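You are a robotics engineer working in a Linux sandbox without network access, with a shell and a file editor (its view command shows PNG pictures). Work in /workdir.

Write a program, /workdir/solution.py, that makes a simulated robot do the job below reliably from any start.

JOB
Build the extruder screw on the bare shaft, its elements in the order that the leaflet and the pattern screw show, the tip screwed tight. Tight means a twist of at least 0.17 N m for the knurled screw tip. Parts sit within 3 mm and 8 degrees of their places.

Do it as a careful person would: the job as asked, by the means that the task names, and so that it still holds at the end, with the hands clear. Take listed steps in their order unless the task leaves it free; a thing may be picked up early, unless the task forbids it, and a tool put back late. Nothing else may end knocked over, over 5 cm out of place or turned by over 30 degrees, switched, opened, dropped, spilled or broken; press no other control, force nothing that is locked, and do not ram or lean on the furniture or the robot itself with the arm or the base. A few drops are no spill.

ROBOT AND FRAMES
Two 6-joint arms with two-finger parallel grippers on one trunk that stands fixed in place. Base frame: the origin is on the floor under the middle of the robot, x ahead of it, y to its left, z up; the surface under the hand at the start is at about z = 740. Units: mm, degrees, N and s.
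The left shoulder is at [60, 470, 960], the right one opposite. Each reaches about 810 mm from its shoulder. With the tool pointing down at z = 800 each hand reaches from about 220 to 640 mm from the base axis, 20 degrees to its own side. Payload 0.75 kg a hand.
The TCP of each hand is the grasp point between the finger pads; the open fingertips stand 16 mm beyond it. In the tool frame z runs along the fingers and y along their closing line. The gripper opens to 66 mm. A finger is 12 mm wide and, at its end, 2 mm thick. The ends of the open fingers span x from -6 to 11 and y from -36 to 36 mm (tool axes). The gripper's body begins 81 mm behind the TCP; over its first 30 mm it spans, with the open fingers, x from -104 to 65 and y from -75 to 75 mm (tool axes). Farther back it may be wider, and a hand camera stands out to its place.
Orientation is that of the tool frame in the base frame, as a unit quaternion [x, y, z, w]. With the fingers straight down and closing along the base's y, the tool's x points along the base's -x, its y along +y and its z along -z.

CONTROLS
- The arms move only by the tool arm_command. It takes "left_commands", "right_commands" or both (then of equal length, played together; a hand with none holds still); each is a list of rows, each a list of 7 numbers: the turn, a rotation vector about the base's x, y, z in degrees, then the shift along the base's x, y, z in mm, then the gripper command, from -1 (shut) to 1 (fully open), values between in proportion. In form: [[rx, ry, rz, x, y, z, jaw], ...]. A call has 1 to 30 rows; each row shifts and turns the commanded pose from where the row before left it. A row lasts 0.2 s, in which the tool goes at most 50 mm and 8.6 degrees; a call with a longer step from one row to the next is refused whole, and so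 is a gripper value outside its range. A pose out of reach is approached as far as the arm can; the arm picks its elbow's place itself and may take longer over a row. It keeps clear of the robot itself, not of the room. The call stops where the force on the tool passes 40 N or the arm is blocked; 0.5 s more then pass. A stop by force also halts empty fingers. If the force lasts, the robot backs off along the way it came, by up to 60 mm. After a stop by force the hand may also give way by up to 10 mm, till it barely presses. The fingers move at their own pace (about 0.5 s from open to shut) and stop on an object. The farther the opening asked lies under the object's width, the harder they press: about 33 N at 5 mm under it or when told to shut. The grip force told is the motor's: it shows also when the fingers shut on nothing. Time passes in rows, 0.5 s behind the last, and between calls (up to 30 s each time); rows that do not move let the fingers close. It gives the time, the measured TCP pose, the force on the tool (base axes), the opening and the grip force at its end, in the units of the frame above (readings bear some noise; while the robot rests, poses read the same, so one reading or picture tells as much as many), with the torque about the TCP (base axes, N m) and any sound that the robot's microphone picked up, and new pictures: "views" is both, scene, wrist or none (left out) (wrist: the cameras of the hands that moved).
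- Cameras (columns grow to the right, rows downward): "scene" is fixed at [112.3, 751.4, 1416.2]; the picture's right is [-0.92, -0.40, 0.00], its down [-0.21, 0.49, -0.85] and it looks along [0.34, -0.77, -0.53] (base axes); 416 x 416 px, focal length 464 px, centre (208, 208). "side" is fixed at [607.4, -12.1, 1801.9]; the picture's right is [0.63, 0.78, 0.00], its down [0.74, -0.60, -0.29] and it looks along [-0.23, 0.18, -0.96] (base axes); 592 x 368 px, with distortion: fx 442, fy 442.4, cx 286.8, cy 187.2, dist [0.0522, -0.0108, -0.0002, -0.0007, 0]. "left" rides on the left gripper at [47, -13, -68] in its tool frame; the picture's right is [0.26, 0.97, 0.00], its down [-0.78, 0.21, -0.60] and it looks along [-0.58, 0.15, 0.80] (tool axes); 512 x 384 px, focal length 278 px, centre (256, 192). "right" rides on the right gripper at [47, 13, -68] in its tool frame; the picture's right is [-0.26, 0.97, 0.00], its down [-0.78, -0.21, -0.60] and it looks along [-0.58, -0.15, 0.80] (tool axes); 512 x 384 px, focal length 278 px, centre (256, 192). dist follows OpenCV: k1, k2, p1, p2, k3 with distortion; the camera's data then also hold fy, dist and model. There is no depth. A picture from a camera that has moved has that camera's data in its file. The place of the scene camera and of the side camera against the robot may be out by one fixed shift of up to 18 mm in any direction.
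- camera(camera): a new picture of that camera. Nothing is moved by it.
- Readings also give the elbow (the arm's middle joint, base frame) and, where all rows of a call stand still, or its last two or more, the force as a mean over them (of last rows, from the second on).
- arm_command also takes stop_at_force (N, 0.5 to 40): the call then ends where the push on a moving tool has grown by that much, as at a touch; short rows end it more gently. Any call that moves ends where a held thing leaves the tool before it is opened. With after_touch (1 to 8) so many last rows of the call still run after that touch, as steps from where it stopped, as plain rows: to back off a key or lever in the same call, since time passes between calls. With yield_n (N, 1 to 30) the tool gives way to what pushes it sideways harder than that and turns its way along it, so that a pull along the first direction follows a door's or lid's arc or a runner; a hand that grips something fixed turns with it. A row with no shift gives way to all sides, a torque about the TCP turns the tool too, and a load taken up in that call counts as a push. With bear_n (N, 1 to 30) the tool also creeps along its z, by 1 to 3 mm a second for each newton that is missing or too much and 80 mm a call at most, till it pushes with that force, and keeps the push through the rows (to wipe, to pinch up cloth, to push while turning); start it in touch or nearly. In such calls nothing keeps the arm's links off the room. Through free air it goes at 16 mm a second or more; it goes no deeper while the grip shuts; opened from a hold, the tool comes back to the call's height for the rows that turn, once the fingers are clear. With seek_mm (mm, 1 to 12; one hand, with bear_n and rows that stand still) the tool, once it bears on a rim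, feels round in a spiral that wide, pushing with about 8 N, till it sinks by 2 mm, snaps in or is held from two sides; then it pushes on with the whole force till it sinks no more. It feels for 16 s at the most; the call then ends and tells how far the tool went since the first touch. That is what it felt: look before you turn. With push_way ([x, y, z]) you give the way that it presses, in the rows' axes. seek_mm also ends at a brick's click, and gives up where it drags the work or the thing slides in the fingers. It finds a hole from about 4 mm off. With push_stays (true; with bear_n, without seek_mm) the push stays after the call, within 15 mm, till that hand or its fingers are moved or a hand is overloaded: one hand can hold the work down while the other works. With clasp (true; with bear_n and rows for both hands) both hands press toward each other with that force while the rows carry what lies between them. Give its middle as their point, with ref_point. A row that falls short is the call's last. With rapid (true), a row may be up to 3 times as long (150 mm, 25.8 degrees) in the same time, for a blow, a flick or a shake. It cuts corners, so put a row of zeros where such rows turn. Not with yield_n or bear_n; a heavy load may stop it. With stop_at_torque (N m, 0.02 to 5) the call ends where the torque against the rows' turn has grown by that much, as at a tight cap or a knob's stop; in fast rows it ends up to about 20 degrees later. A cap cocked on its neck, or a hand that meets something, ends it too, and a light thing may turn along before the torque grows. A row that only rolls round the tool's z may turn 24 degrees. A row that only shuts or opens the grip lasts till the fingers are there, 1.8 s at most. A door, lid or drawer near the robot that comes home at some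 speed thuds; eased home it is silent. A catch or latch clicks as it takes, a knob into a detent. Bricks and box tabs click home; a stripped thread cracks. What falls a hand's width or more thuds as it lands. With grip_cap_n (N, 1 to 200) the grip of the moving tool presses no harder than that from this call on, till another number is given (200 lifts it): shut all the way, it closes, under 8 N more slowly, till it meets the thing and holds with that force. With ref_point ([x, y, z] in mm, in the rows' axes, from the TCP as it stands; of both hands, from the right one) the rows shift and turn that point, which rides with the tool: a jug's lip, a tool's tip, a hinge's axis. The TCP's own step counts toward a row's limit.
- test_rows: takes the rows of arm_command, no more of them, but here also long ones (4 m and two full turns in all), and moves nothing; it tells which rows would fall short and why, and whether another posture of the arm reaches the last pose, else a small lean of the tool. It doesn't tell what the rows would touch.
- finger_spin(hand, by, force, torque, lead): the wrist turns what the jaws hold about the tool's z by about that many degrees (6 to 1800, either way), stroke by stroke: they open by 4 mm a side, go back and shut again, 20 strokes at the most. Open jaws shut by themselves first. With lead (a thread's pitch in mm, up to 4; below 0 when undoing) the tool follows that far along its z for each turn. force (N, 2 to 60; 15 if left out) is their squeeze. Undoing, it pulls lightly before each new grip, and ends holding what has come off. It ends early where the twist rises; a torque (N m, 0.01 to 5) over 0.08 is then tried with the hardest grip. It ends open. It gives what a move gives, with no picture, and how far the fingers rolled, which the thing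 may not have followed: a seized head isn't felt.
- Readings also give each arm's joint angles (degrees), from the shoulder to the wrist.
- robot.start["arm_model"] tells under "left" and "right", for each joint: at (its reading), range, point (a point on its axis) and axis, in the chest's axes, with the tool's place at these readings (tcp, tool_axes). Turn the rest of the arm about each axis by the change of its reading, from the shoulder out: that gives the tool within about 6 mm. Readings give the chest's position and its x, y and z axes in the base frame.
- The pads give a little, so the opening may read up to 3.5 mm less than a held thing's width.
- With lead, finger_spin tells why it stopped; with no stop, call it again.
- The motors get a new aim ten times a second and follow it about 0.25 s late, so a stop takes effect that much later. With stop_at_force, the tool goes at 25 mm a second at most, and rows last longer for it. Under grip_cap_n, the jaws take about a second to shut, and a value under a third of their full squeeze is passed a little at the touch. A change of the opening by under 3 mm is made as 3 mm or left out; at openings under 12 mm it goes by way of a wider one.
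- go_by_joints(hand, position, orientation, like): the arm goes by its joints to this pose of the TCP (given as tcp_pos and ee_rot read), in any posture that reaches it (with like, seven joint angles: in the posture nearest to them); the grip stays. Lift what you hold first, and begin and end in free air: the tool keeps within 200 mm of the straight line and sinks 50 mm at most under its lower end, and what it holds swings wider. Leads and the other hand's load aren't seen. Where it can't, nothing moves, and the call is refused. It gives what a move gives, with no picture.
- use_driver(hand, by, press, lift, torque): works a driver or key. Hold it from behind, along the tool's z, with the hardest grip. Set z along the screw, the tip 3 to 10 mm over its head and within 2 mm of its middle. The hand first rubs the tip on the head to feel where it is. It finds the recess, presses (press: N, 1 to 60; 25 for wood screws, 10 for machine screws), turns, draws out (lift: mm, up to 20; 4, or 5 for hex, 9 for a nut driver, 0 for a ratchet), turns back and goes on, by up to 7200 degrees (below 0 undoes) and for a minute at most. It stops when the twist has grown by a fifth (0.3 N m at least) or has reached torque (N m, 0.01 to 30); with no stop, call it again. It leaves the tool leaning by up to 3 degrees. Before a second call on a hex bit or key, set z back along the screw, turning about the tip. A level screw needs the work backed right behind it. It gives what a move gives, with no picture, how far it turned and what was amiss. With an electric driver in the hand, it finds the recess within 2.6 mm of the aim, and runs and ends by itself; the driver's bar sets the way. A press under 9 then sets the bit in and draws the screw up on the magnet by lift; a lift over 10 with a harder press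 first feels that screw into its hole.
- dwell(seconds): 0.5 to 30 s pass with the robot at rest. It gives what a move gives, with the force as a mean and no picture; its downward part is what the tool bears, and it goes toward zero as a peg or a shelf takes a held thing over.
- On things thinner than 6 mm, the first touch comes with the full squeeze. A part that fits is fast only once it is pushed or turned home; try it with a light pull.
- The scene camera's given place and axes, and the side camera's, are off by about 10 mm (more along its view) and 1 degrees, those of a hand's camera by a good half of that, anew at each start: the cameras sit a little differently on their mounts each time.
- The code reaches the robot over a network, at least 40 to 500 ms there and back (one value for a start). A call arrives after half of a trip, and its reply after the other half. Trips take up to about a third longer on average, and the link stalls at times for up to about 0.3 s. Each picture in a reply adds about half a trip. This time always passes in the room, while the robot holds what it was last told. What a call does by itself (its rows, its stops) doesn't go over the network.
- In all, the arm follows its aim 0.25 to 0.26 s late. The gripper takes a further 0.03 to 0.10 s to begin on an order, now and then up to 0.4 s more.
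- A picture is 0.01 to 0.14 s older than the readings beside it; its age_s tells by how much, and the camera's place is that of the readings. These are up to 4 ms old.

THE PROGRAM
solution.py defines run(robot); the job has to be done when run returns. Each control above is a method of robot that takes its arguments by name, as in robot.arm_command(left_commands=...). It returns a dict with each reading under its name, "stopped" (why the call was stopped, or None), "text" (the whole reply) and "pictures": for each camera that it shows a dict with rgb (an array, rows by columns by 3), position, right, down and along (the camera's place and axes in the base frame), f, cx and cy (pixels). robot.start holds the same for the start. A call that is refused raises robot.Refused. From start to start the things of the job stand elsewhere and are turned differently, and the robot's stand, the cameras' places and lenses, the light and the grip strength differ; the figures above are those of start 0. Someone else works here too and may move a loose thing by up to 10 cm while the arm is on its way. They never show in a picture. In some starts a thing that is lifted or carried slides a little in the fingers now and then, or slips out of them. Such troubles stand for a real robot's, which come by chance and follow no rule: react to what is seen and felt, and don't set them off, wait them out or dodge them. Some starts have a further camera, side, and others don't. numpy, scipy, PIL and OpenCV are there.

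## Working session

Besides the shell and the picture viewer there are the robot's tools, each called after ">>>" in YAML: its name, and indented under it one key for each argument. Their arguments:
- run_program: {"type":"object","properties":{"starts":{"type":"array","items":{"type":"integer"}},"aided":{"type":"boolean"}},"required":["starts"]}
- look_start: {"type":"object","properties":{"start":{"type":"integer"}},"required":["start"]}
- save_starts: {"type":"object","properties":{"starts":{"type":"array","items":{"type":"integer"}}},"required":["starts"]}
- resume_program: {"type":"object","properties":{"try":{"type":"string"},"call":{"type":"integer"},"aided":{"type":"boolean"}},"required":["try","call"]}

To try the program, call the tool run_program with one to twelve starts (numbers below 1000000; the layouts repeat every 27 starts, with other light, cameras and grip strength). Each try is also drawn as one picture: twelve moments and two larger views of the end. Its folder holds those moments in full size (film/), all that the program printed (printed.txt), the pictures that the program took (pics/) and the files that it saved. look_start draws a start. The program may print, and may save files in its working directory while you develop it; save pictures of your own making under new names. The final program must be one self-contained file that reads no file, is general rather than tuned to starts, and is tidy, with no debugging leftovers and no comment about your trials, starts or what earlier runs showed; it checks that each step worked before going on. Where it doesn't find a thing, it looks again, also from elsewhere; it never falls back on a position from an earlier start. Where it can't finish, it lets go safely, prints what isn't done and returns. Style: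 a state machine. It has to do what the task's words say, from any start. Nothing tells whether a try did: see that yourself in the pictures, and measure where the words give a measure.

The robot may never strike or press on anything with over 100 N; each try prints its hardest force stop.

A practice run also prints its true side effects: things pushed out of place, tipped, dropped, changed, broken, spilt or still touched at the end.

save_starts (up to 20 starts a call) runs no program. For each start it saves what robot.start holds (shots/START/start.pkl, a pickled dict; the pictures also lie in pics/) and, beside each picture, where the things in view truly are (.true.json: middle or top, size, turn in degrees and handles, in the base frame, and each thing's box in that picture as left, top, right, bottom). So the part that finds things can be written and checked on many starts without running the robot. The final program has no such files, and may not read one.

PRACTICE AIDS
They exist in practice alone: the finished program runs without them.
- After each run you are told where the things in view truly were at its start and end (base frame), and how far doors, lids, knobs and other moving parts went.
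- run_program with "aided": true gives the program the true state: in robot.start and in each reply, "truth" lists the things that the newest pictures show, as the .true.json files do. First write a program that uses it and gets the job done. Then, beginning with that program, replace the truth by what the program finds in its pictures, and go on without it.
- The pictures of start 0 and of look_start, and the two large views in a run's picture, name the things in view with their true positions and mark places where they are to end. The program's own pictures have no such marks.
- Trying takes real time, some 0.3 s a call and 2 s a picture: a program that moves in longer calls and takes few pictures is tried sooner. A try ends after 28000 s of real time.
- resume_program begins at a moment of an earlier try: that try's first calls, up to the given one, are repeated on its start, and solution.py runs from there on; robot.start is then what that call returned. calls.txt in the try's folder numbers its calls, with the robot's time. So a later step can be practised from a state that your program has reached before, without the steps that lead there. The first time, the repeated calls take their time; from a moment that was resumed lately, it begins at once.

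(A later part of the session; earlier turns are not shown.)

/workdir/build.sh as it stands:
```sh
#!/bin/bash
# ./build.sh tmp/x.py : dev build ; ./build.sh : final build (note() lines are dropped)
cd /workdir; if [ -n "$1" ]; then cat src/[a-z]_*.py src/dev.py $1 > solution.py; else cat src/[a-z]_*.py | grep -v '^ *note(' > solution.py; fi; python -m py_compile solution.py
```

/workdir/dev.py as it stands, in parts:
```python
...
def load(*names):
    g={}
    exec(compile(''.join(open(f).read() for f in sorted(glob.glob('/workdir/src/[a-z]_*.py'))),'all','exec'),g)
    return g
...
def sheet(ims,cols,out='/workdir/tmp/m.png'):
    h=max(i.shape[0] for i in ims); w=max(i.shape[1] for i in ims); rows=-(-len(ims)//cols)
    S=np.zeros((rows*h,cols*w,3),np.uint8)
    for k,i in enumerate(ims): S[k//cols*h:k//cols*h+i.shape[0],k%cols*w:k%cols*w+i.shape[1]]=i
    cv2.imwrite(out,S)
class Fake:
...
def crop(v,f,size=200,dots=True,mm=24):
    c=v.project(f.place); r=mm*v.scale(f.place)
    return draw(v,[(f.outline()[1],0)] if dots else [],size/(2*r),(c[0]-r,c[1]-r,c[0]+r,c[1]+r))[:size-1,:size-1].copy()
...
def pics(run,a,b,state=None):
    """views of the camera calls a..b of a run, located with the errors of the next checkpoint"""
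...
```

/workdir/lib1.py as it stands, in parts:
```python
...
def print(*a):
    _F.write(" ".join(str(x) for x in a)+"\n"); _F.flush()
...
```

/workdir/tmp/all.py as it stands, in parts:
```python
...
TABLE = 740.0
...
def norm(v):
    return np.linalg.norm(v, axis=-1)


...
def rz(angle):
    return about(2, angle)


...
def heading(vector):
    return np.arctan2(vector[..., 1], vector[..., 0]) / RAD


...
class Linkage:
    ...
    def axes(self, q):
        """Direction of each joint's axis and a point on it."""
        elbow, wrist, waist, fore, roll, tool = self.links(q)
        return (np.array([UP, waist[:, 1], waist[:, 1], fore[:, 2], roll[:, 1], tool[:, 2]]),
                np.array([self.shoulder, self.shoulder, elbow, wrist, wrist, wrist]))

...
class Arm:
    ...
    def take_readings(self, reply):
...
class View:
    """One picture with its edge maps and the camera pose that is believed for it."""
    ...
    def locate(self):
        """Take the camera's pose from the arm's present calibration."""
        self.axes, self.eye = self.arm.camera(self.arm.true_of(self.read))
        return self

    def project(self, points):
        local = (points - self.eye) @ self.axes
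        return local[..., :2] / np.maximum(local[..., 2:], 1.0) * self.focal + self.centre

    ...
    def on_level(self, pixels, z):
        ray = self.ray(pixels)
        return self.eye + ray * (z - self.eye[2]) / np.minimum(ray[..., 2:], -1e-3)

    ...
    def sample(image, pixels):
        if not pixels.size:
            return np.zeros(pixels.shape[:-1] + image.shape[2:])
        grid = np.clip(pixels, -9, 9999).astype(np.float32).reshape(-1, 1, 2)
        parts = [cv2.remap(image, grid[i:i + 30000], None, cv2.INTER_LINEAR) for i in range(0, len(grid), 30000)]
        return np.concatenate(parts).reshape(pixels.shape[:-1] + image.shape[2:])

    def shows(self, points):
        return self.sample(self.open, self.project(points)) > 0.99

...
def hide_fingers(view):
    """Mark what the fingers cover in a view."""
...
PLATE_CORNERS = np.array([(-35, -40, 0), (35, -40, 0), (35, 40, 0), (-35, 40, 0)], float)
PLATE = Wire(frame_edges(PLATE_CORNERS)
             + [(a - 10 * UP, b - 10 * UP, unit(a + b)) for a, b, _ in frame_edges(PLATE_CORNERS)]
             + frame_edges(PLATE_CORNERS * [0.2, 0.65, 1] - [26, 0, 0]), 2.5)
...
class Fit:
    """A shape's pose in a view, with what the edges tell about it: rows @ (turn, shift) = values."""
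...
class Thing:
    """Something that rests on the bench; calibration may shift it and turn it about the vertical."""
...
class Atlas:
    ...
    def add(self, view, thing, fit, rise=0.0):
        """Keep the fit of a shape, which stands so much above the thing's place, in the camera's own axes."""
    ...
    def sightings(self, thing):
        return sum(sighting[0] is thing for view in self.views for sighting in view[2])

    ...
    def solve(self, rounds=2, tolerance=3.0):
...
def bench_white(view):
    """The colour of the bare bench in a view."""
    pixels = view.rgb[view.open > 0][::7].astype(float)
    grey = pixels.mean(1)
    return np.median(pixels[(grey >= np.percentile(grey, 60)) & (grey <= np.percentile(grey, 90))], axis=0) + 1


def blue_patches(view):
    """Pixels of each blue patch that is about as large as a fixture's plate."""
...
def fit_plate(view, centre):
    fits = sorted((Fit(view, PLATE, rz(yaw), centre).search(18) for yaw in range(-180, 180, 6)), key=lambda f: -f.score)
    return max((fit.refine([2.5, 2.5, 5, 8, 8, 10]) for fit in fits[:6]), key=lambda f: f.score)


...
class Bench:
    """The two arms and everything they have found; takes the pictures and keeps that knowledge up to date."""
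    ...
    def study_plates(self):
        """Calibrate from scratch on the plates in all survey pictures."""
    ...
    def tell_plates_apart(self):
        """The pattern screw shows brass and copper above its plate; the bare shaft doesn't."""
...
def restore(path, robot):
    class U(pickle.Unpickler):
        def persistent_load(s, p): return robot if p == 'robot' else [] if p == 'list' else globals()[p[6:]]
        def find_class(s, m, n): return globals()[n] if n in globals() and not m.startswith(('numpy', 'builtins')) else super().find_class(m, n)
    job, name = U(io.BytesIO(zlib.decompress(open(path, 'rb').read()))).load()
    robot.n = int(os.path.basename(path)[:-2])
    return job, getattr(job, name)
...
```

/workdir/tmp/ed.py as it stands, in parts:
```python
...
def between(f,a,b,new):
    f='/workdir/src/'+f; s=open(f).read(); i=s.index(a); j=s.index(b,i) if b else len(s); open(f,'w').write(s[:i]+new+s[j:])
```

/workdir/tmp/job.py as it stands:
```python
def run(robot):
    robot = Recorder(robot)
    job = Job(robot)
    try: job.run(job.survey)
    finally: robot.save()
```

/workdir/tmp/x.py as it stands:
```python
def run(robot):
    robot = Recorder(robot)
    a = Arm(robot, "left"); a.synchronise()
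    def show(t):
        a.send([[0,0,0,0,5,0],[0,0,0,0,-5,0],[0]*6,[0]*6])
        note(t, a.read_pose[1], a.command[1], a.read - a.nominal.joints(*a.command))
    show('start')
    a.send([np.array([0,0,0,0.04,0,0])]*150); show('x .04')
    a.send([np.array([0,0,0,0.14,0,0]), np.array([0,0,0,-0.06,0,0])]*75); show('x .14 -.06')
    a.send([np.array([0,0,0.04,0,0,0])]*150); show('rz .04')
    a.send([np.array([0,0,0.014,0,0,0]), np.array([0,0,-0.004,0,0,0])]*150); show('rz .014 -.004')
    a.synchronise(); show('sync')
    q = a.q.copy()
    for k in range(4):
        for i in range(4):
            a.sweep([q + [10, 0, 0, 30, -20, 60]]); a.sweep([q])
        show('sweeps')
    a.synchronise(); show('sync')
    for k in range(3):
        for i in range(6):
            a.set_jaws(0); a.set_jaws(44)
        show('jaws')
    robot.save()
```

View /workdir/tmp/m.png

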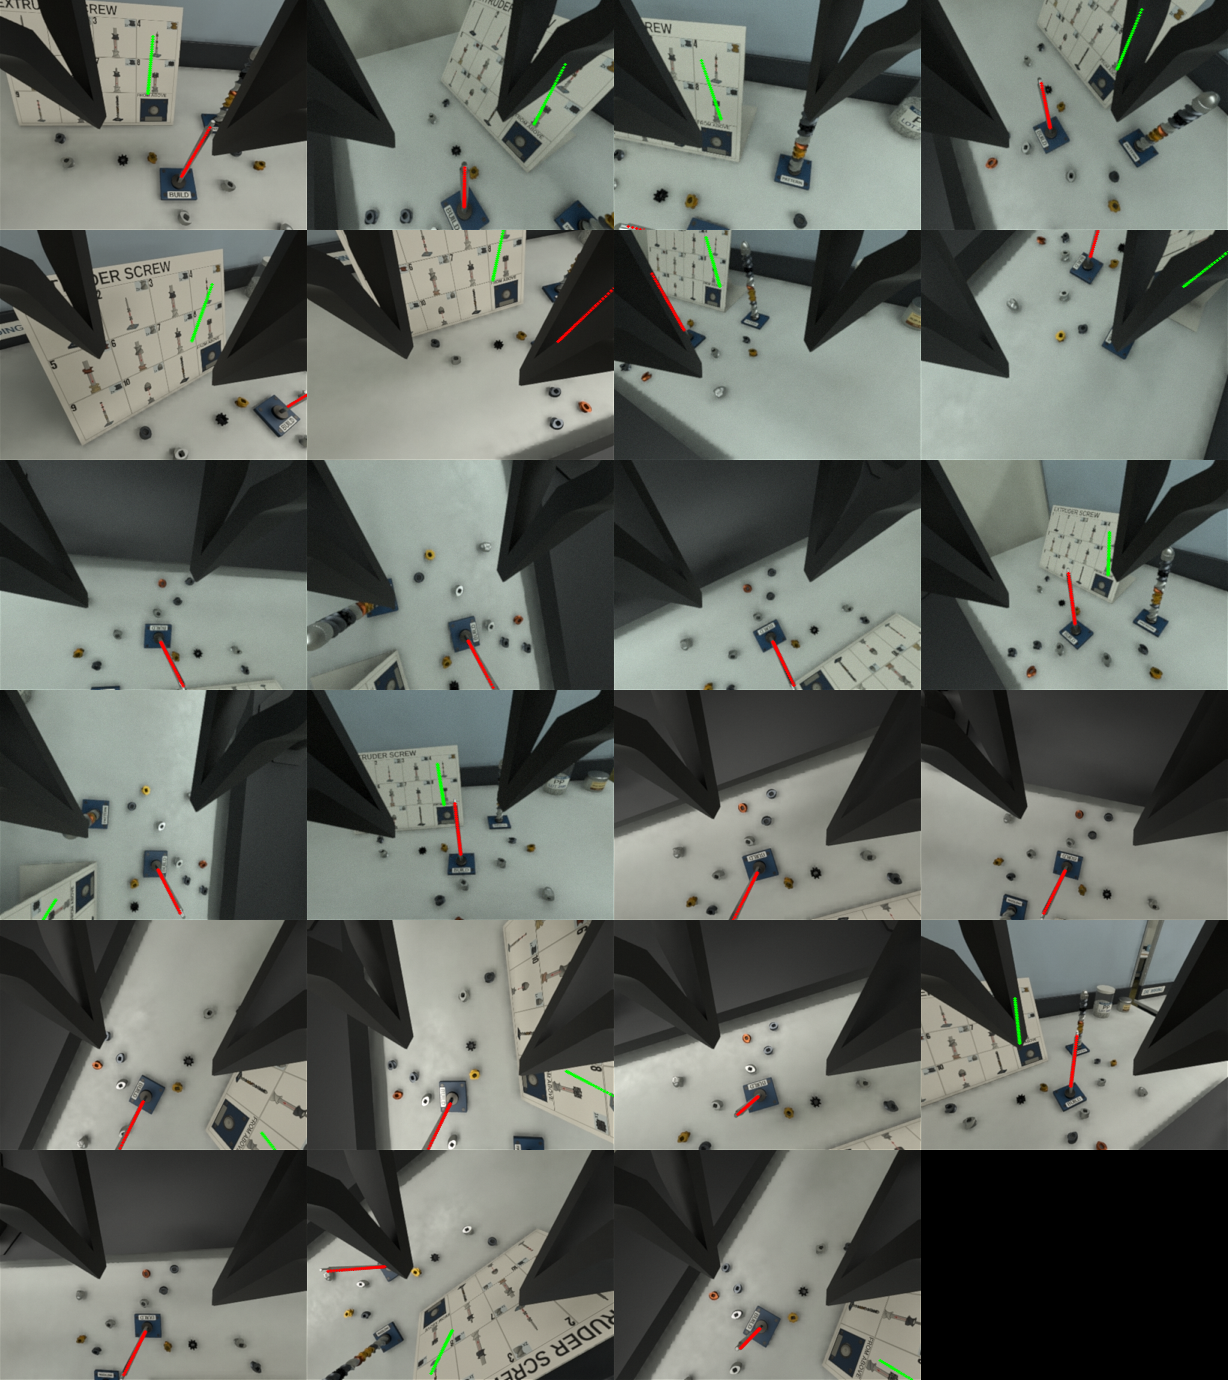

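```bash
cd /workdir && cat > tmp/k.py <<'E'
from dev import *
import all as A, os
OUT={}
for run in sorted(glob.glob('runs/03[78]_*')):
    run=run[5:]
    st,log=pickle.load(open(f'runs/{run}/log.pkl','rb'))
    n=[int(l.split()[2]) for l in open(f'runs/{run}/out.txt') if l.startswith('STATE gather')][0]
    job,s=restore(f'runs/{run}/states/{n}.z',Fake(st)); B=job.bench; arms={a.name:a for a in B.arms}; rec=[]
    for i in range(n):
        nm,k,r=log[i]
        if 'left_tcp_pos' in r:
            for a in B.arms: a.take_readings(r)
        if nm=='camera':
            v=View(r['pictures'][k['camera']],arms[k['camera']]).locate(); hide_fingers(v)
            for c in blue_patches(v):
                f=fit_plate(v,c); who='S' if norm(c-B.shaft.place)<60 else 'P' if norm(c-B.pattern.place)<60 else 'L'
                rec.append((who,i+1,f.score,f.seen,f.place,heading(f.axes[:,0])))
    OUT[run]=rec
    print(run)
    for w in 'SPL': print('  ',w,' '.join('%.2f%s'%(r[2],'' if r[3]>0.7 else '*') for r in rec if r[0]==w),flush=True)
pickle.dump(OUT,open('tmp/plates.pkl','wb'))
E
./py tmp/k.py | cut -c1-200
```

```text
037_start15
   S 0.76 0.73 0.82 0.73 0.78 0.78 0.79 0.71 0.70 0.81 0.77 0.74 0.72 0.79 0.79
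   P 0.78* 0.76 0.77 0.76 0.76 0.70 0.79 0.70 0.74 0.74 0.72 0.74
   L 0.53 0.39 0.42 0.43 0.31 0.61 0.60 0.42
037_start2
   S 0.65 0.75 0.72 0.66 0.71 0.65 0.67 0.74 0.66 0.72 0.77 0.76 0.76
   P 0.74 0.77 0.75 0.66 0.74 0.73 0.75 0.67 0.78 0.71 0.79 0.71
   L 0.47 0.41 0.38 0.36 0.47 0.28 0.33 0.41 0.41
037_start4
   S 0.67 0.66* 0.65 0.59 0.62 0.56 0.66 0.53 0.74 0.75 0.78 0.68 0.76 0.75 0.59 0.62
   P 0.75* 0.64 0.68 0.69 0.58 0.72 0.74 0.72 0.73 0.66
   L 0.41 0.53* 0.48 0.45 0.33 0.29
037_start8
   S 0.74 0.71 0.65 0.67 0.59 0.70 0.62 0.70 0.75 0.74 0.76 0.78*
   P 0.72 0.73 0.73 0.75 0.61 0.79 0.77 0.76
   L 0.46 0.41 0.29 0.51 0.47
038_start11
   S 0.71 0.79 0.79 0.75 0.71 0.68 0.78 0.74 0.70 0.66 0.75 0.71 0.73
   P 0.75 0.74 0.73 0.79 0.69 0.76 0.76 0.74 0.72 0.67 0.69 0.69
   L 0.48 0.42 0.42 0.44 0.52 0.56
038_start12
   S 0.75 0.77 0.68 0.72* 0.77 0.78* 0.76 0.64 0.73 0.70 0.72 0.74 0.79
   P 0.74 0.77 0.75 0.68 0.74 0.69 0.74 0.72 0.80* 0.73 0.76 0.72
   L 0.44 0.60 0.49 0.51* 0.38 0.40 0.30 0.42 0.37 0.44
038_start13
   S 0.76 0.82 0.76 0.70 0.71 0.76 0.78 0.78 0.72 0.69 0.67 0.70 0.65 0.73 0.72 0.75
   P 0.78 0.75* 0.77 0.68 0.70 0.78 0.70 0.73 0.66
   L 0.46 0.55 0.38 0.31 0.46 0.42 0.39
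038_start16
   S 0.71 0.73 0.67 0.65 0.64 0.75 0.65 0.76 0.64 0.76 0.80 0.78 0.74 0.69
   P 0.75 0.72 0.75* 0.72* 0.73 0.62 0.71 0.79 0.72 0.67
   L 0.42 0.43 0.50 0.32 0.30 0.50
038_start17
   S 0.68 0.66 0.64 0.72 0.62 0.66 0.49 0.58 0.53 0.65 0.67 0.68 0.64 0.65 0.50 0.66 0.66
   P 0.62* 0.68 0.67
   L 0.47 0.36 0.37 0.33 0.35 0.35 0.36 0.54 0.36 0.46 0.42 0.39
038_start3
   S 0.71 0.80 0.78 0.73 0.72* 0.76 0.67 0.75 0.79 0.68 0.62 0.72
   P 0.71 0.70 0.75* 0.73 0.67 0.76 0.72 0.72 0.76 0.64 0.70 0.72
   L 0.44 0.52 0.34 0.47 0.32
038_start5
   S 0.74 0.78 0.84 0.78 0.73 0.70 0.76 0.65 0.68 0.78 0.70 0.60 0.67 0.75 0.74
   P 0.77 0.72 0.51* 0.75 0.69 0.76 0.78 0.70 0.44 0.69 0.76 0.71 0.75
   L 0.37 0.36
038_start6
   S 0.78 0.69 0.64 0.65 0.68 0.72 0.73 0.64 0.65 0.70 0.79 0.76 0.76 0.80* 0.77
   P 0.73 0.74 0.71 0.63 0.62 0.73 0.77 0.76 0.72
   L 0.47 0.37 0.37 0.39 0.32 0.49* 0.40 0.38
038_start9
   S 0.65 0.73 0.78 0.69 0.67 0.76 0.61 0.67 0.72 0.66 0.72 0.73 0.76 0.69
   P 0.75 0.78 0.76 0.78 0.71 0.75 0.74 0.78* 0.68 0.71
   L 0.39 0.57 0.54 0.31 0.46 0.41
```

```bash
cd /workdir && cat > tmp/k.py <<'E'
from dev import *
run='038_start17'
st,log=pickle.load(open(f'runs/{run}/log.pkl','rb'))
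job,V=pics(run,1,86,state=112); B=job.bench; ims=[]
for v in V:
    if not v.shows(B.pattern.place+PLATE_CORNERS).sum()>=3: continue
    colour = cv2.GaussianBlur(v.rgb.astype(np.float32), (0, 0), 1.0) / bench_white(v)
    red, blue = colour[..., 0], colour[..., 2]
    mask = ((blue - red) > 0.2 * blue + 0.045) & (v.open > 0)
    p=B.pattern.place+[10,30,0]; print(v.n,bench_white(v),v.sample(colour,v.project(p)),v.sample(colour,v.project(B.shaft.place+[10,30,0])),len(blue_patches(v)))
    f=Fit(v,PLATE,B.pattern.axes,B.pattern.place); ims.append(crop(v,f,200,False,90))
    v.rgb=v.rgb.copy(); v.rgb[mask]=[255,0,255]; ims.append(crop(v,f,200,False,90))
sheet(ims,6)
E
./py tmp/k.py | cut -c1-200
```

```text
6 [166. 167. 154.] [0.16 0.27 0.41] [0.2  0.31 0.44] 2
13 [166. 178. 167.] [0.16 0.26 0.37] [0. 0. 0.] 1
16 [148. 159. 151.] [0.13 0.23 0.32] [0.45 0.47 0.49] 2
23 [180. 178. 165.] [0.17 0.27 0.39] [0.19 0.19 0.19] 2
27 [158. 170. 161.] [0.2  0.28 0.37] [0.22 0.23 0.22] 1
37 [158. 170. 161.] [0.16 0.25 0.36] [0.24 0.33 0.45] 1
44 [156. 167. 158.] [0.15 0.27 0.39] [0.2 0.3 0.4] 2
48 [160. 172. 164.] [0.48 0.48 0.48] [0.26 0.34 0.44] 1
51 [148. 158. 147.] [0.15 0.27 0.4 ] [0.16 0.28 0.41] 1
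60 [147. 149. 140.] [0.15 0.27 0.4 ] [0.2  0.31 0.44] 0
75 [166. 165. 151.] [0.17 0.28 0.42] [0.18 0.3  0.43] 2
83 [170. 168. 154.] [0.19 0.29 0.41] [0.16 0.16 0.16] 1
```

View /workdir/tmp/m.png

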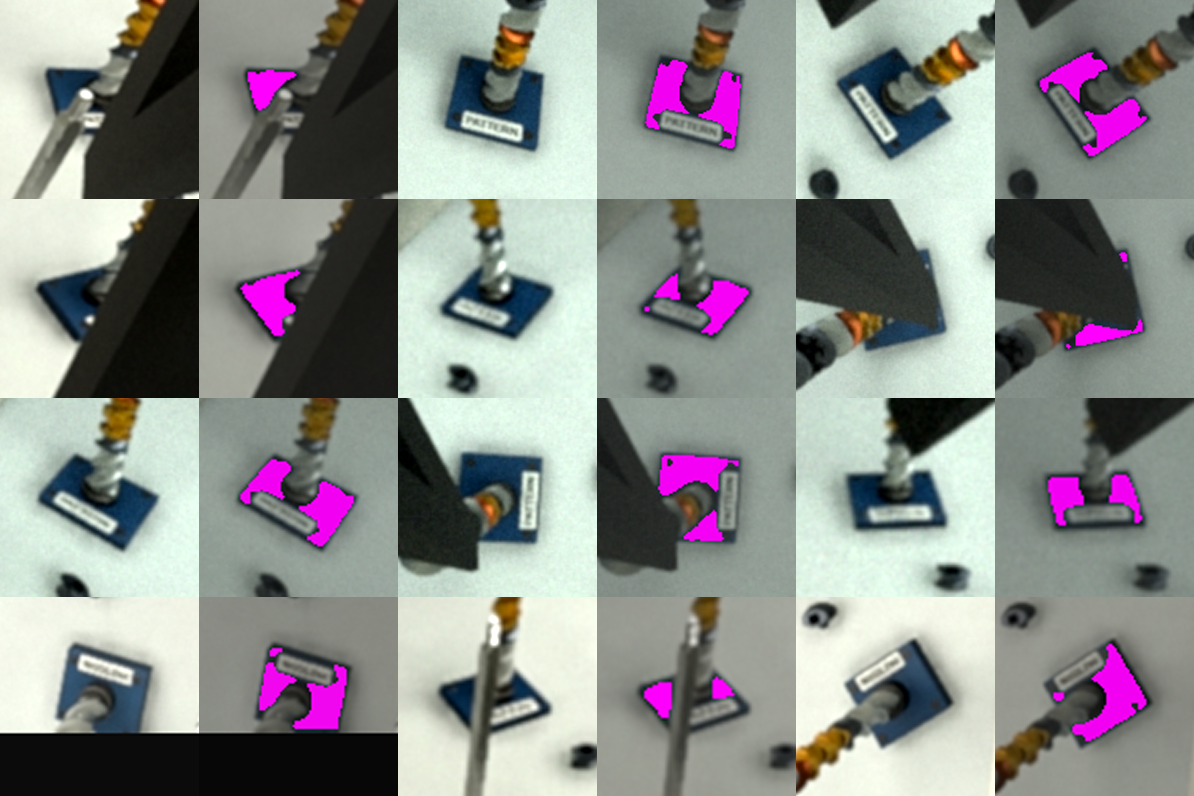

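```bash
cd /workdir/tmp && python - <<'E'
from ed import *
between('h_station.py','def blue_patches','def fit_plate','''def blue_patches(view):
    """The middle of each blue patch, or group of patches, that is about as large as a fixture's plate."""
    colour = cv2.GaussianBlur(view.rgb.astype(np.float32), (0, 0), 1.0) / bench_white(view)
    red, blue = colour[..., 0], colour[..., 2]
    mask = ((blue - red) > 0.2 * blue + 0.045) & (view.open > 0)
    patches = []
    for joined in (19, 5):
        count, regions = cv2.connectedComponents(cv2.dilate(mask.astype(np.uint8), np.ones((joined, joined), np.uint8)))
        for region in range(1, count):
            pixels = np.argwhere((regions == region) & mask)[:, ::-1]
            if len(pixels) > 100:
                centre, sides, _ = cv2.minAreaRect(view.on_level(pixels, TABLE + 8)[:, :2].astype(np.float32))
                new = all(norm(centre - other[:2]) > 10 for other in patches)
                if new and 40 < min(sides) and 60 < max(sides) < 170 and norm(centre - view.eye[:2]) < 800:
                    patches.append(np.r_[centre, TABLE + 10])
    return patches


''')
between('k_bench.py','''        self.atlas.views, plates = [], []''','''        for view in self.surveys:
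            view.locate()

    def calibrate''','''        self.atlas.views, evidence = [], {}
        for view in self.surveys:
            hide_fingers(view.locate())
            fits = sorted((fit_plate(view, centre) for centre in blue_patches(view)), key=lambda fit: -fit.score)
            taken = []
            for fit in fits:
                plate = next((plate for plate in evidence if norm(plate.place - fit.place) < 120),
                             Thing("plate", rz(heading(fit.axes[:, 0])), np.r_[fit.place[:2], TABLE + 10]))
                if fit.score > 0.54 and fit.seen > 0.7 and plate not in taken:
                    taken.append(plate)
                    evidence[plate] = evidence.get(plate, 0) + fit.score - 0.52
                    self.atlas.add(view, plate, fit)
            view.maps = None
        self.atlas.solve(3, tolerance=30)
        self.atlas.solve(2)
        self.plates = sorted((plate for plate in evidence if evidence[plate] > 0.1), key=evidence.get)[:-3:-1]
''')
between('g_atlas.py','''    def sightings(self''','''    def equations''','')
E
cd ..; grep -n "sightings(" src/*.py; cat > tmp/k.py <<'E'
from dev import *
import all as A, os
for run in sorted(glob.glob('runs/03[78]_*')):
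    run=run[5:]
    st,log=pickle.load(open(f'runs/{run}/log.pkl','rb'))
    n=[int(l.split()[2]) for l in open(f'runs/{run}/out.txt') if l.startswith('STATE gather')][0]
    job,s=restore(f'runs/{run}/states/{n}.z',Fake(st)); B0=job.bench; B=Bench(Fake(st)); arms={a.name:a for a in B.arms}; V=[]
    for i in range(n):
        nm,k,r=log[i]
        if 'left_tcp_pos' in r:
            for a in B.arms: a.take_readings(r)
        if nm=='camera': V.append(View(r['pictures'][k['camera']],arms[k['camera']]).locate())
    res=[]
    for m in (4,14):
        B.surveys=V[:m]; B.study_plates()
        res.append([(('S' if norm(p.place-B0.shaft.place)<60 else 'P' if norm(p.place-B0.pattern.place)<60 else 'L'),sum(s[0] is p for v in B.atlas.views for s in v[2])) for p in B.plates])
    print(run,res,sum(len(v[2]) for v in B.atlas.views),len(B.plates)==2 and B.tell_plates_apart(),flush=True)
E
./py tmp/k.py | cut -c1-200
```

```text
037_start15 [[('S', 4), ('P', 3)], [('S', 14), ('P', 10)]] 26 True
037_start2 [[('S', 4), ('P', 3)], [('S', 14), ('P', 10)]] 24 True
037_start4 [[('S', 2), ('P', 2)], [('S', 11), ('P', 11)]] 22 True
037_start8 [[('P', 2), ('S', 2)], [('P', 12), ('S', 12)]] 24 True
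038_start11 [[('P', 4), ('S', 3)], [('P', 11), ('S', 11)]] 22 True
038_start12 [[('P', 2), ('S', 2)], [('S', 10), ('P', 9)]] 20 True
038_start13 [[('S', 4), ('P', 3)], [('S', 13), ('P', 11)]] 24 True
038_start16 [[('S', 3), ('P', 2)], [('S', 12), ('P', 7)]] 19 True
038_start17 [[('S', 3), ('P', 2)], [('S', 9), ('P', 5)]] 15 True
038_start3 [[('S', 3), ('P', 3)], [('S', 10), ('P', 10)]] 20 True
038_start5 [[('S', 3), ('P', 2)], [('S', 13), ('P', 10)]] 23 True
038_start6 [[('S', 4), ('P', 3)], [('S', 13), ('P', 9)]] 23 True
038_start9 [[('P', 2), ('S', 2)], [('P', 10), ('S', 12)]] 23 True
```

```bash
cd /workdir && ./build.sh tmp/job.py && rm -rf runs/03[0-5]_*/pics runs/02*/film
```

```text
(no output)
```

>>> run_program:
  starts: [18,19,20,21,22,24,25,26,8]
  aided: true

```text
start 18: the program ran to its end; ended at 1627 s after 899 calls; force stops 0; side effects: none; picture: runs/039_start18/film.png
truly, at the start (base frame, mm): feed element middle [526.0, 224.0, 752.0], turned -26.0 degrees; feed element middle [567.0, 161.0, 752.0], turned 63.0 degrees; metering element middle [461.0, -39.0, 748.0], turned 81.0 degrees; kneading block middle [455.0, 330.0, 750.0], turned -146.0 degrees; kneading block middle [401.0, 67.0, 750.0], turned 44.0 degrees; reverse element middle [370.0, 271.0, 746.0], turned 144.0 degrees; feed element middle [447.0, -167.0, 752.0], turned 166.0 degrees; metering element middle [413.0, 124.0, 748.0], turned -96.0 degrees; toothed mixer middle [453.0, 263.0, 747.0], turned -158.0 degrees; metering element middle [307.0, 169.0, 748.0], turned -104.0 degrees; metering element middle [529.0, 306.0, 748.0], turned -43.0 degrees; knurled screw tip middle [335.0, -106.0, 752.0], turned -73.0 degrees
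truly, at the end (base frame, mm): feed element middle [490.0, 50.0, 800.0], turned -90.0 degrees; feed element middle [490.0, 50.0, 776.0], turned 90.0 degrees; metering element middle [490.0, 50.0, 958.0], turned 89.0 degrees; kneading block middle [490.0, 50.0, 838.0], turned -90.0 degrees; kneading block middle [490.0, 50.0, 858.0], turned 90.0 degrees; reverse element middle [490.0, 50.0, 874.0], turned -90.0 degrees; feed element middle [490.0, 50.0, 892.0], turned 90.0 degrees; metering element middle [490.0, 50.0, 912.0], turned -91.0 degrees; toothed mixer middle [490.0, 50.0, 927.0], turned -90.0 degrees; metering element middle [490.0, 50.0, 942.0], turned -92.0 degrees; metering element middle [490.0, 50.0, 820.0], turned -90.0 degrees; knurled screw tip middle [490.0, 50.0, 980.0], turned 69.0 degrees
The screw is built and its tip is tight.

start 19: the program ran to its end; ended at 2059 s after 961 calls; force stops 0; side effects: none; picture: runs/039_start19/film.png
truly, at the start (base frame, mm): feed element middle [323.0, 126.0, 752.0], turned 87.0 degrees; feed element middle [522.0, -128.0, 752.0], turned 16.0 degrees; metering element middle [590.0, -105.0, 748.0], turned -63.0 degrees; kneading block middle [287.0, 238.0, 750.0], turned 42.0 degrees; kneading block middle [608.0, -254.0, 750.0], turned 67.0 degrees; reverse element middle [506.0, 164.0, 746.0], turned 73.0 degrees; feed element middle [462.0, -125.0, 752.0], turned 164.0 degrees; metering element middle [561.0, 119.0, 748.0], turned 137.0 degrees; toothed mixer middle [425.0, -336.0, 747.0], turned -78.0 degrees; metering element middle [445.0, 136.0, 748.0], turned -70.0 degrees; metering element middle [600.0, -24.0, 748.0], turned -99.0 degrees; knurled screw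 tip middle [393.0, -245.0, 752.0], turned 4.0 degrees
truly, at the end (base frame, mm): feed element middle [490.0, 0.0, 892.0], turned 90.0 degrees; feed element middle [490.0, 0.0, 800.0], turned 90.0 degrees; metering element middle [490.0, 0.0, 820.0], turned -90.0 degrees; kneading block middle [490.0, 0.0, 858.0], turned 90.0 degrees; kneading block middle [490.0, 0.0, 838.0], turned 90.0 degrees; reverse element middle [490.0, 0.0, 874.0], turned 90.0 degrees; feed element middle [490.0, 0.0, 776.0], turned -90.0 degrees; metering element middle [490.0, 0.0, 912.0], turned 90.0 degrees; toothed mixer middle [490.0, 0.0, 927.0], turned -94.0 degrees; metering element middle [490.0, 0.0, 942.0], turned -88.0 degrees; metering element middle [490.0, 0.0, 958.0], turned -92.0 degrees; knurled screw tip middle [490.0, 0.0, 980.0], turned 98.0 degrees
pick: left arm: stopped in row 5 (left hand): the held thing left the tool; the commanded pose is now the measured one
pick: right arm: stopped in row 7 (right hand): the held thing left the tool; the commanded pose is now the measured one
The screw is built and its tip is tight.

start 20: the program ran to its end; ended at 1907 s after 1028 calls; force stops 3, the hardest at 51 N; side effects: none; picture: runs/039_start20/film.png
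truly, at the start (base frame, mm): feed element middle [522.0, 385.0, 752.0], turned -170.0 degrees; feed element middle [342.0, -119.0, 752.0], turned -101.0 degrees; metering element middle [366.0, -257.0, 748.0], turned 46.0 degrees; kneading block middle [543.0, 144.0, 750.0], turned 12.0 degrees; kneading block middle [489.0, 8.0, 750.0], turned -95.0 degrees; reverse element middle [291.0, 26.0, 746.0], turned 127.0 degrees; feed element middle [285.0, -98.0, 752.0], turned 13.0 degrees; metering element middle [493.0, 63.0, 748.0], turned 20.0 degrees; toothed mixer middle [263.0, -28.0, 747.0], turned 74.0 degrees; metering element middle [359.0, -8.0, 748.0], turned 160.0 degrees; metering element middle [314.0, 102.0, 748.0], turned 66.0 degrees; knurled screw tip middle [291.0, 163.0, 752.0], turned -14.0 degrees
truly, at the end (base frame, mm): feed element middle [390.0, 100.0, 776.0], turned -90.0 degrees; feed element middle [390.0, 100.0, 892.0], turned -89.0 degrees; metering element middle [390.0, 100.0, 958.0], turned 89.0 degrees; kneading block middle [390.0, 100.0, 838.0], turned -90.0 degrees; kneading block middle [390.0, 100.0, 858.0], turned -90.0 degrees; reverse element middle [390.0, 100.0, 874.0], turned 90.0 degrees; feed element middle [390.0, 100.0, 800.0], turned 90.0 degrees; metering element middle [390.0, 100.0, 942.0], turned 89.0 degrees; toothed mixer middle [390.0, 100.0, 927.0], turned 91.0 degrees; metering element middle [390.0, 100.0, 820.0], turned 90.0 degrees; metering element middle [390.0, 100.0, 912.0], turned -90.0 degrees; knurled screw tip middle [390.0, 100.0, 980.0], turned -45.0 degrees
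tighten: left arm: stopped in row 3 (left hand): the force on the tool passed its limit at 40 N (the readings are from after the stop); the commanded pose is now the measured one
tighten: left arm: stopped in row 3 (left hand): the force on the tool passed its limit at 49 N (the readings are from after the stop); the commanded pose is now the measured one
tighten: left arm: stopped in row 3 (left hand): the force on the tool passed its limit at 51 N (the readings are from after the stop); the commanded pose is now the measured one
The screw is built and its tip is tight.

start 21: the program ran to its end; ended at 2061 s after 919 calls; force stops 0; side effects: none; picture: runs/039_start21/film.png
truly, at the start (base frame, mm): feed element middle [296.0, 8.0, 752.0], turned 145.0 degrees; feed element middle [476.0, 113.0, 752.0], turned -74.0 degrees; metering element middle [469.0, -63.0, 748.0], turned 137.0 degrees; kneading block middle [349.0, 154.0, 750.0], turned 73.0 degrees; kneading block middle [397.0, -180.0, 750.0], turned -122.0 degrees; reverse element middle [373.0, 206.0, 746.0], turned 168.0 degrees; feed element middle [254.0, 66.0, 752.0], turned 149.0 degrees; metering element middle [345.0, 301.0, 748.0], turned 20.0 degrees; toothed mixer middle [224.0, -13.0, 747.0], turned 39.0 degrees; metering element middle [258.0, 131.0, 748.0], turned 111.0 degrees; metering element middle [384.0, -63.0, 748.0], turned 144.0 degrees; knurled screw tip middle [486.0, -124.0, 752.0], turned 105.0 degrees; leaflet middle [665.0, 265.0, 873.0], turned -89.0 degrees
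truly, at the end (base frame, mm): feed element middle [390.0, 50.0, 800.0], turned 90.0 degrees; feed element middle [390.0, 50.0, 776.0], turned -90.0 degrees; metering element middle [390.0, 50.0, 958.0], turned 90.0 degrees; kneading block middle [390.0, 50.0, 838.0], turned -90.0 degrees; kneading block middle [390.0, 50.0, 858.0], turned -90.0 degrees; reverse element middle [390.0, 50.0, 874.0], turned -91.0 degrees; feed element middle [390.0, 50.0, 892.0], turned -90.0 degrees; metering element middle [390.0, 50.0, 820.0], turned -90.0 degrees; toothed mixer middle [390.0, 50.0, 927.0], turned 90.0 degrees; metering element middle [390.0, 50.0, 912.0], turned -90.0 degrees; metering element middle [390.0, 50.0, 942.0], turned 90.0 degrees; knurled screw tip middle [390.0, 50.0, 980.0], turned 43.0 degrees
The screw is built and its tip is tight.

start 22: the program ran to its end; ended at 1843 s after 955 calls; force stops 0; side effects: none; picture: runs/039_start22/film.png
truly, at the start (base frame, mm): feed element middle [456.0, 190.0, 752.0], turned 158.0 degrees; feed element middle [391.0, -466.0, 752.0], turned -83.0 degrees; metering element middle [282.0, -213.0, 748.0], turned 86.0 degrees; kneading block middle [547.0, -151.0, 750.0], turned -33.0 degrees; kneading block middle [324.0, -579.0, 750.0], turned -64.0 degrees; reverse element middle [347.0, -6.0, 746.0], turned 3.0 degrees; feed element middle [332.0, -90.0, 752.0], turned 44.0 degrees; metering element middle [535.0, -65.0, 748.0], turned 18.0 degrees; toothed mixer middle [350.0, -283.0, 747.0], turned 19.0 degrees; metering element middle [276.0, -27.0, 748.0], turned -53.0 degrees; metering element middle [287.0, -272.0, 748.0], turned -148.0 degrees; knurled screw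 tip middle [401.0, -38.0, 752.0], turned -138.0 degrees
truly, at the end (base frame, mm): feed element middle [390.0, -200.0, 892.0], turned -90.0 degrees; feed element middle [390.0, -200.0, 800.0], turned 90.0 degrees; metering element middle [390.0, -200.0, 912.0], turned -90.0 degrees; kneading block middle [390.0, -200.0, 858.0], turned -90.0 degrees; kneading block middle [390.0, -200.0, 838.0], turned 90.0 degrees; reverse element middle [390.0, -200.0, 874.0], turned -90.0 degrees; feed element middle [390.0, -200.0, 776.0], turned 90.0 degrees; metering element middle [390.0, -200.0, 958.0], turned 90.0 degrees; toothed mixer middle [390.0, -200.0, 927.0], turned -90.0 degrees; metering element middle [390.0, -200.0, 820.0], turned 90.0 degrees; metering element middle [390.0, -200.0, 942.0], turned -90.0 degrees; knurled screw tip middle [390.0, -200.0, 980.0], turned 140.0 degrees
pick: the reverse is no longer where it was
The screw is built and its tip is tight.

start 24: the program ran to its end; ended at 2011 s after 1031 calls; force stops 0; side effects: none; picture: runs/039_start24/film.png
truly, at the start (base frame, mm): feed element middle [557.0, 93.0, 752.0], turned -3.0 degrees; feed element middle [399.0, -257.0, 752.0], turned 141.0 degrees; metering element middle [491.0, 137.0, 748.0], turned -167.0 degrees; kneading block middle [445.0, 248.0, 750.0], turned -37.0 degrees; kneading block middle [547.0, -337.0, 750.0], turned -119.0 degrees; reverse element middle [257.0, 16.0, 746.0], turned -108.0 degrees; feed element middle [328.0, -292.0, 752.0], turned -120.0 degrees; metering element middle [317.0, 79.0, 748.0], turned -174.0 degrees; toothed mixer middle [501.0, -94.0, 747.0], turned -78.0 degrees; metering element middle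 [346.0, 222.0, 748.0], turned 130.0 degrees; metering element middle [602.0, -27.0, 748.0], turned -121.0 degrees; knurled screw tip middle [281.0, -190.0, 752.0], turned 173.0 degrees
truly, at the end (base frame, mm): feed element middle [440.0, 0.0, 892.0], turned -90.0 degrees; feed element middle [440.0, 0.0, 776.0], turned -90.0 degrees; metering element middle [440.0, 0.0, 912.0], turned 90.0 degrees; kneading block middle [440.0, 0.0, 838.0], turned 89.0 degrees; kneading block middle [440.0, 0.0, 858.0], turned -90.0 degrees; reverse element middle [440.0, 0.0, 874.0], turned 89.0 degrees; feed element middle [440.0, 0.0, 800.0], turned -90.0 degrees; metering element middle [440.0, 0.0, 820.0], turned -91.0 degrees; toothed mixer middle [440.0, 0.0, 927.0], turned -90.0 degrees; metering element middle [440.0, 0.0, 942.0], turned 90.0 degrees; metering element middle [440.0, 0.0, 958.0], turned -91.0 degrees; knurled screw tip middle [440.0, 0.0, 980.0], turned 32.0 degrees
pick: left arm: stopped in row 5 (left hand): the held thing left the tool; the commanded pose is now the measured one
pick: the metering is no longer where it was
The screw is built and its tip is tight.

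start 25: the program ran to its end; ended at 1992 s after 903 calls; force stops 0; side effects: none; picture: runs/039_start25/film.png
truly, at the start (base frame, mm): feed element middle [440.0, 245.0, 752.0], turned -123.0 degrees; feed element middle [568.0, -248.0, 752.0], turned 139.0 degrees; metering element middle [339.0, -170.0, 748.0], turned 179.0 degrees; kneading block middle [478.0, 88.0, 750.0], turned -33.0 degrees; kneading block middle [377.0, -50.0, 750.0], turned 69.0 degrees; reverse element middle [411.0, 68.0, 746.0], turned 60.0 degrees; feed element middle [649.0, -324.0, 752.0], turned 171.0 degrees; metering element middle [294.0, 124.0, 748.0], turned -43.0 degrees; toothed mixer middle [421.0, 7.0, 747.0], turned -92.0 degrees; metering element middle [489.0, -199.0, 748.0], turned 76.0 degrees; metering element middle [612.0, 125.0, 748.0], turned 164.0 degrees; knurled screw tip middle [432.0, -229.0, 752.0], turned -82.0 degrees
truly, at the end (base frame, mm): feed element middle [490.0, -50.0, 892.0], turned -90.0 degrees; feed element middle [490.0, -50.0, 776.0], turned 91.0 degrees; metering element middle [490.0, -50.0, 820.0], turned -90.0 degrees; kneading block middle [490.0, -50.0, 858.0], turned -90.0 degrees; kneading block middle [490.0, -50.0, 838.0], turned 90.0 degrees; reverse element middle [490.0, -50.0, 874.0], turned 90.0 degrees; feed element middle [490.0, -50.0, 800.0], turned -93.0 degrees; metering element middle [490.0, -50.0, 912.0], turned -90.0 degrees; toothed mixer middle [490.0, -50.0, 927.0], turned -88.0 degrees; metering element middle [490.0, -50.0, 942.0], turned 90.0 degrees; metering element middle [490.0, -50.0, 958.0], turned 90.0 degrees; knurled screw tip middle [490.0, -50.0, 980.0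], turned 34.0 degrees
The screw is built and its tip is tight.

start 26: the program ran to its end; ended at 1806 s after 922 calls; force stops 0; side effects: none; picture: runs/039_start26/film.png
truly, at the start (base frame, mm): feed element middle [532.0, -43.0, 752.0], turned -43.0 degrees; feed element middle [352.0, -221.0, 752.0], turned -10.0 degrees; metering element middle [405.0, -22.0, 748.0], turned 49.0 degrees; kneading block middle [342.0, 86.0, 750.0], turned -159.0 degrees; kneading block middle [579.0, -100.0, 750.0], turned -61.0 degrees; reverse element middle [305.0, 219.0, 746.0], turned -173.0 degrees; feed element middle [422.0, -265.0, 752.0], turned 143.0 degrees; metering element middle [221.0, 75.0, 748.0], turned 130.0 degrees; toothed mixer middle [485.0, -312.0, 747.0], turned 3.0 degrees; metering element middle [304.0, -29.0, 748.0], turned -143.0 degrees; metering element middle [469.0, 148.0, 748.0], turned -56.0 degrees; knurled screw tip middle [303.0, -202.0, 752.0], turned 7.0 degrees
truly, at the end (base frame, mm): feed element middle [390.0, -100.0, 892.0], turned -90.0 degrees; feed element middle [390.0, -100.0, 800.0], turned -90.0 degrees; metering element middle [390.0, -100.0, 942.0], turned 91.0 degrees; kneading block middle [390.0, -100.0, 838.0], turned -92.0 degrees; kneading block middle [390.0, -100.0, 858.0], turned -89.0 degrees; reverse element middle [390.0, -100.0, 874.0], turned -89.0 degrees; feed element middle [390.0, -100.0, 776.0], turned 90.0 degrees; metering element middle [390.0, -100.0, 912.0], turned 91.0 degrees; toothed mixer middle [390.0, -100.0, 927.0], turned -89.0 degrees; metering element middle [390.0, -100.0, 820.0], turned -90.0 degrees; metering element middle [390.0, -100.0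, 958.0], turned -90.0 degrees; knurled screw tip middle [390.0, -100.0, 980.0], turned -33.0 degrees
The screw is built and its tip is tight.

start 8: the program ran to its end; ended at 2046 s after 992 calls; force stops 0; side effects: none; picture: runs/039_start8/film.png
truly, at the start (base frame, mm): feed element middle [500.0, -112.0, 752.0], turned 77.0 degrees; feed element middle [472.0, -287.0, 752.0], turned -137.0 degrees; metering element middle [404.0, -370.0, 748.0], turned -107.0 degrees; kneading block middle [285.0, 136.0, 750.0], turned 138.0 degrees; kneading block middle [264.0, -18.0, 750.0], turned -29.0 degrees; reverse element middle [417.0, -12.0, 746.0], turned 83.0 degrees; feed element middle [317.0, -323.0, 752.0], turned -108.0 degrees; metering element middle [315.0, -154.0, 748.0], turned 147.0 degrees; toothed mixer middle [265.0, -375.0, 747.0], turned -101.0 degrees; metering element middle [518.0, 1.0, 748.0], turned -21.0 degrees; metering element middle [237.0, -159.0, 748.0], turned -143.0 degrees; knurled screw tip middle [327.0, -36.0, 752.0], turned -131.0 degrees
truly, at the end (base frame, mm): feed element middle [390.0, -100.0, 892.0], turned 90.0 degrees; feed element middle [390.0, -100.0, 776.0], turned 90.0 degrees; metering element middle [390.0, -100.0, 820.0], turned 90.0 degrees; kneading block middle [390.0, -100.0, 838.0], turned 90.0 degrees; kneading block middle [390.0, -100.0, 858.0], turned -90.0 degrees; reverse element middle [390.0, -100.0, 874.0], turned 90.0 degrees; feed element middle [390.0, -100.0, 800.0], turned 90.0 degrees; metering element middle [390.0, -100.0, 942.0], turned -90.0 degrees; toothed mixer middle [390.0, -100.0, 927.0], turned 91.0 degrees; metering element middle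 [390.0, -100.0, 958.0], turned -90.0 degrees; metering element middle [390.0, -100.0, 912.0], turned 92.0 degrees; knurled screw tip middle [390.0, -100.0, 980.0], turned -39.0 degrees
pick: right arm: stopped in row 6 (right hand): the held thing left the tool; the commanded pose is now the measured one
pick: the kneading is no longer where it was
The screw is built and its tip is tight.
```

```bash
cd /workdir; n=$(grep -n "STATE tighten" runs/039_start20/out.txt | head -1 | cut -d: -f1); tail -n +$n runs/039_start20/out.txt | cut -c1-190 | awk 'NR<14 || NR>60' | head -100
```

```text
STATE tighten 594 86
strokes left 45 [ 50  40  30  20  10   0 -10 -20 -30 -40]
sight tip 0.46 0.46 [392.94  98.23 987.74] [393.64  97.72 958.51] 6.74 [([390.0, 100.0, 986.0], 0, 87.0)]
sight tip 0.54 0.42 [393.7   99.04 987.03] [393.8   98.45 957.9 ] 6.64 [([390.0, 100.0, 986.0], 0, 87.0)]
hold 0 [-1.39 -1.28  0.85] [ 0.84  0.77 -0.51] 22.2
stroke [22.2 22.2 22.2 22.2 22.2 22.2 22.2 22.2 22.2 22.2] False [-1.61  0.03  0.85] [([390.0, 100.0, 986.0], 0, -3.0)]
hold 0 [ 0.38  0.14 -1.06] [0.61 0.69 0.12] 23.2
stroke [23.2 23.2 23.2 23.2 23.2 23.2 23.2 23.2 23.2 23.2] False [-0.14 -0.98 -0.61] [([390.0, 100.0, 986.0], 0, -92.0)]
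hold 0 [-0.08  0.26  0.01] [0.66 0.53 0.12] 22.2
stroke [22.2 22.2 22.2 22.2 22.2 22.2 22.2 22.2 22.2 22.2] False [-0.28 -0.88 -0.12] [([390.0, 100.0, 985.0], 0, 177.0)]
hold 0 [-0.19 -0.04  0.01] [0.77 0.55 0.11] 23.2
stroke [23.2 23.2 23.2 23.2 23.2 23.2 23.2 23.2 23.2 23.2] False [-0.22 -0.85 -0.06] [([390.0, 100.0, 985.0], 0, 88.0)]
hold 0 [ 0.4   0.54 -0.27] [0.53 0.23 0.27] 22.2
STATE recover 927 87
STATE tighten 930 87
strokes left 45 [ 50  40  30  20  10   0 -10 -20 -30 -40]
sight tip 0.51 0.26 [392.59  98.71 981.23] [394.16  97.84 957.91] 0.81 [([390.0, 100.0, 980.0], 0, -45.0)]
sight tip 0.45 0.26 [393.28  98.35 981.09] [393.78  98.43 957.9 ] 0.69 [([390.0, 100.0, 980.0], 0, -45.0)]
miss [-2.58  1.3  -2.44]
hold 1 [ 0.28  0.56 -0.17] [ 1.38 -1.11  1.57] 23.2
stroke [23.2 23.2 22.8 23.  23.2] True [-0.68 -0.57 -0.23] [([390.0, 100.0, 980.0], 0, -45.0)]
hold 0 [ 0.41 -1.15 -0.07] [ 1.13 -0.42  1.61] 23.2
TROUBLE left arm: stopped in row 3 (left hand): the force on the tool passed its limit at 49 N (the readings are from after the stop); the commanded pose is now the measured one
STATE recover 958 88
STATE tighten 961 88
strokes left 45 [ 50  40  30  20  10   0 -10 -20 -30 -40]
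sight tip 0.51 0.27 [392.52  98.4  981.35] [393.77  97.71 958.38] 0.47 [([390.0, 100.0, 980.0], 0, -45.0)]
sight tip 0.47 0.26 [393.4   98.11 981.33] [393.88  98.19 958.06] 0.78 [([390.0, 100.0, 980.0], 0, -45.0)]
miss [-1.55  1.53 -3.28]
hold 1 [-0.54 -0.38 -1.07] [ 1.25 -0.69  2.61] 23.2
TROUBLE left arm: stopped in row 3 (left hand): the force on the tool passed its limit at 51 N (the readings are from after the stop); the commanded pose is now the measured one
STATE recover 982 88
STATE tighten 985 88
strokes left 45 [ 50  40  30  20  10   0 -10 -20 -30 -40]
sight tip 0.53 0.25 [392.52  98.76 981.33] [394.05  97.94 958.19] 0.64 [([390.0, 100.0, 980.0], 0, -45.0)]
sight tip 0.54 0.27 [393.69  98.49 981.07] [393.93  98.12 958.39] 0.18 [([390.0, 100.0, 980.0], 0, -45.0)]
miss [-2.45  1.68 -4.04]
hold 1 [-0.9  -0.8  -0.36] [ 2.01 -0.53  2.64] 23.2
stroke [23.2 23.2 22.8 23.  23.2] True [-1.11 -0.38 -0.35] [([390.0, 100.0, 980.0], 0, -45.0)]
hold 0 [-0.12  0.21 -0.96] [ 2.08 -0.65  3.22] 23.2
stroke [23.2 23.2 23.  23.  23.2 23.2 22.6 23.2] True [-0.43 -0.66 -0.82] [([390.0, 100.0, 980.0], 0, -45.0)]
hold 0 [ 1.01  0.71 -0.16] [ 1.48 -1.08  3.31] 23.2
stroke [23.2 23.2 23.  23.  23.2 23.2 22.6 23. ] True [-0.08 -0.72 -0.33] [([390.0, 100.0, 980.0], 0, -45.0)]
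sight tip 0.52 0.27 [393.61  98.55 980.84] [394.07  98.45 957.96] 0.38 [([390.0, 100.0, 980.0], 0, -45.0)]
STATE finish 1026 89
```

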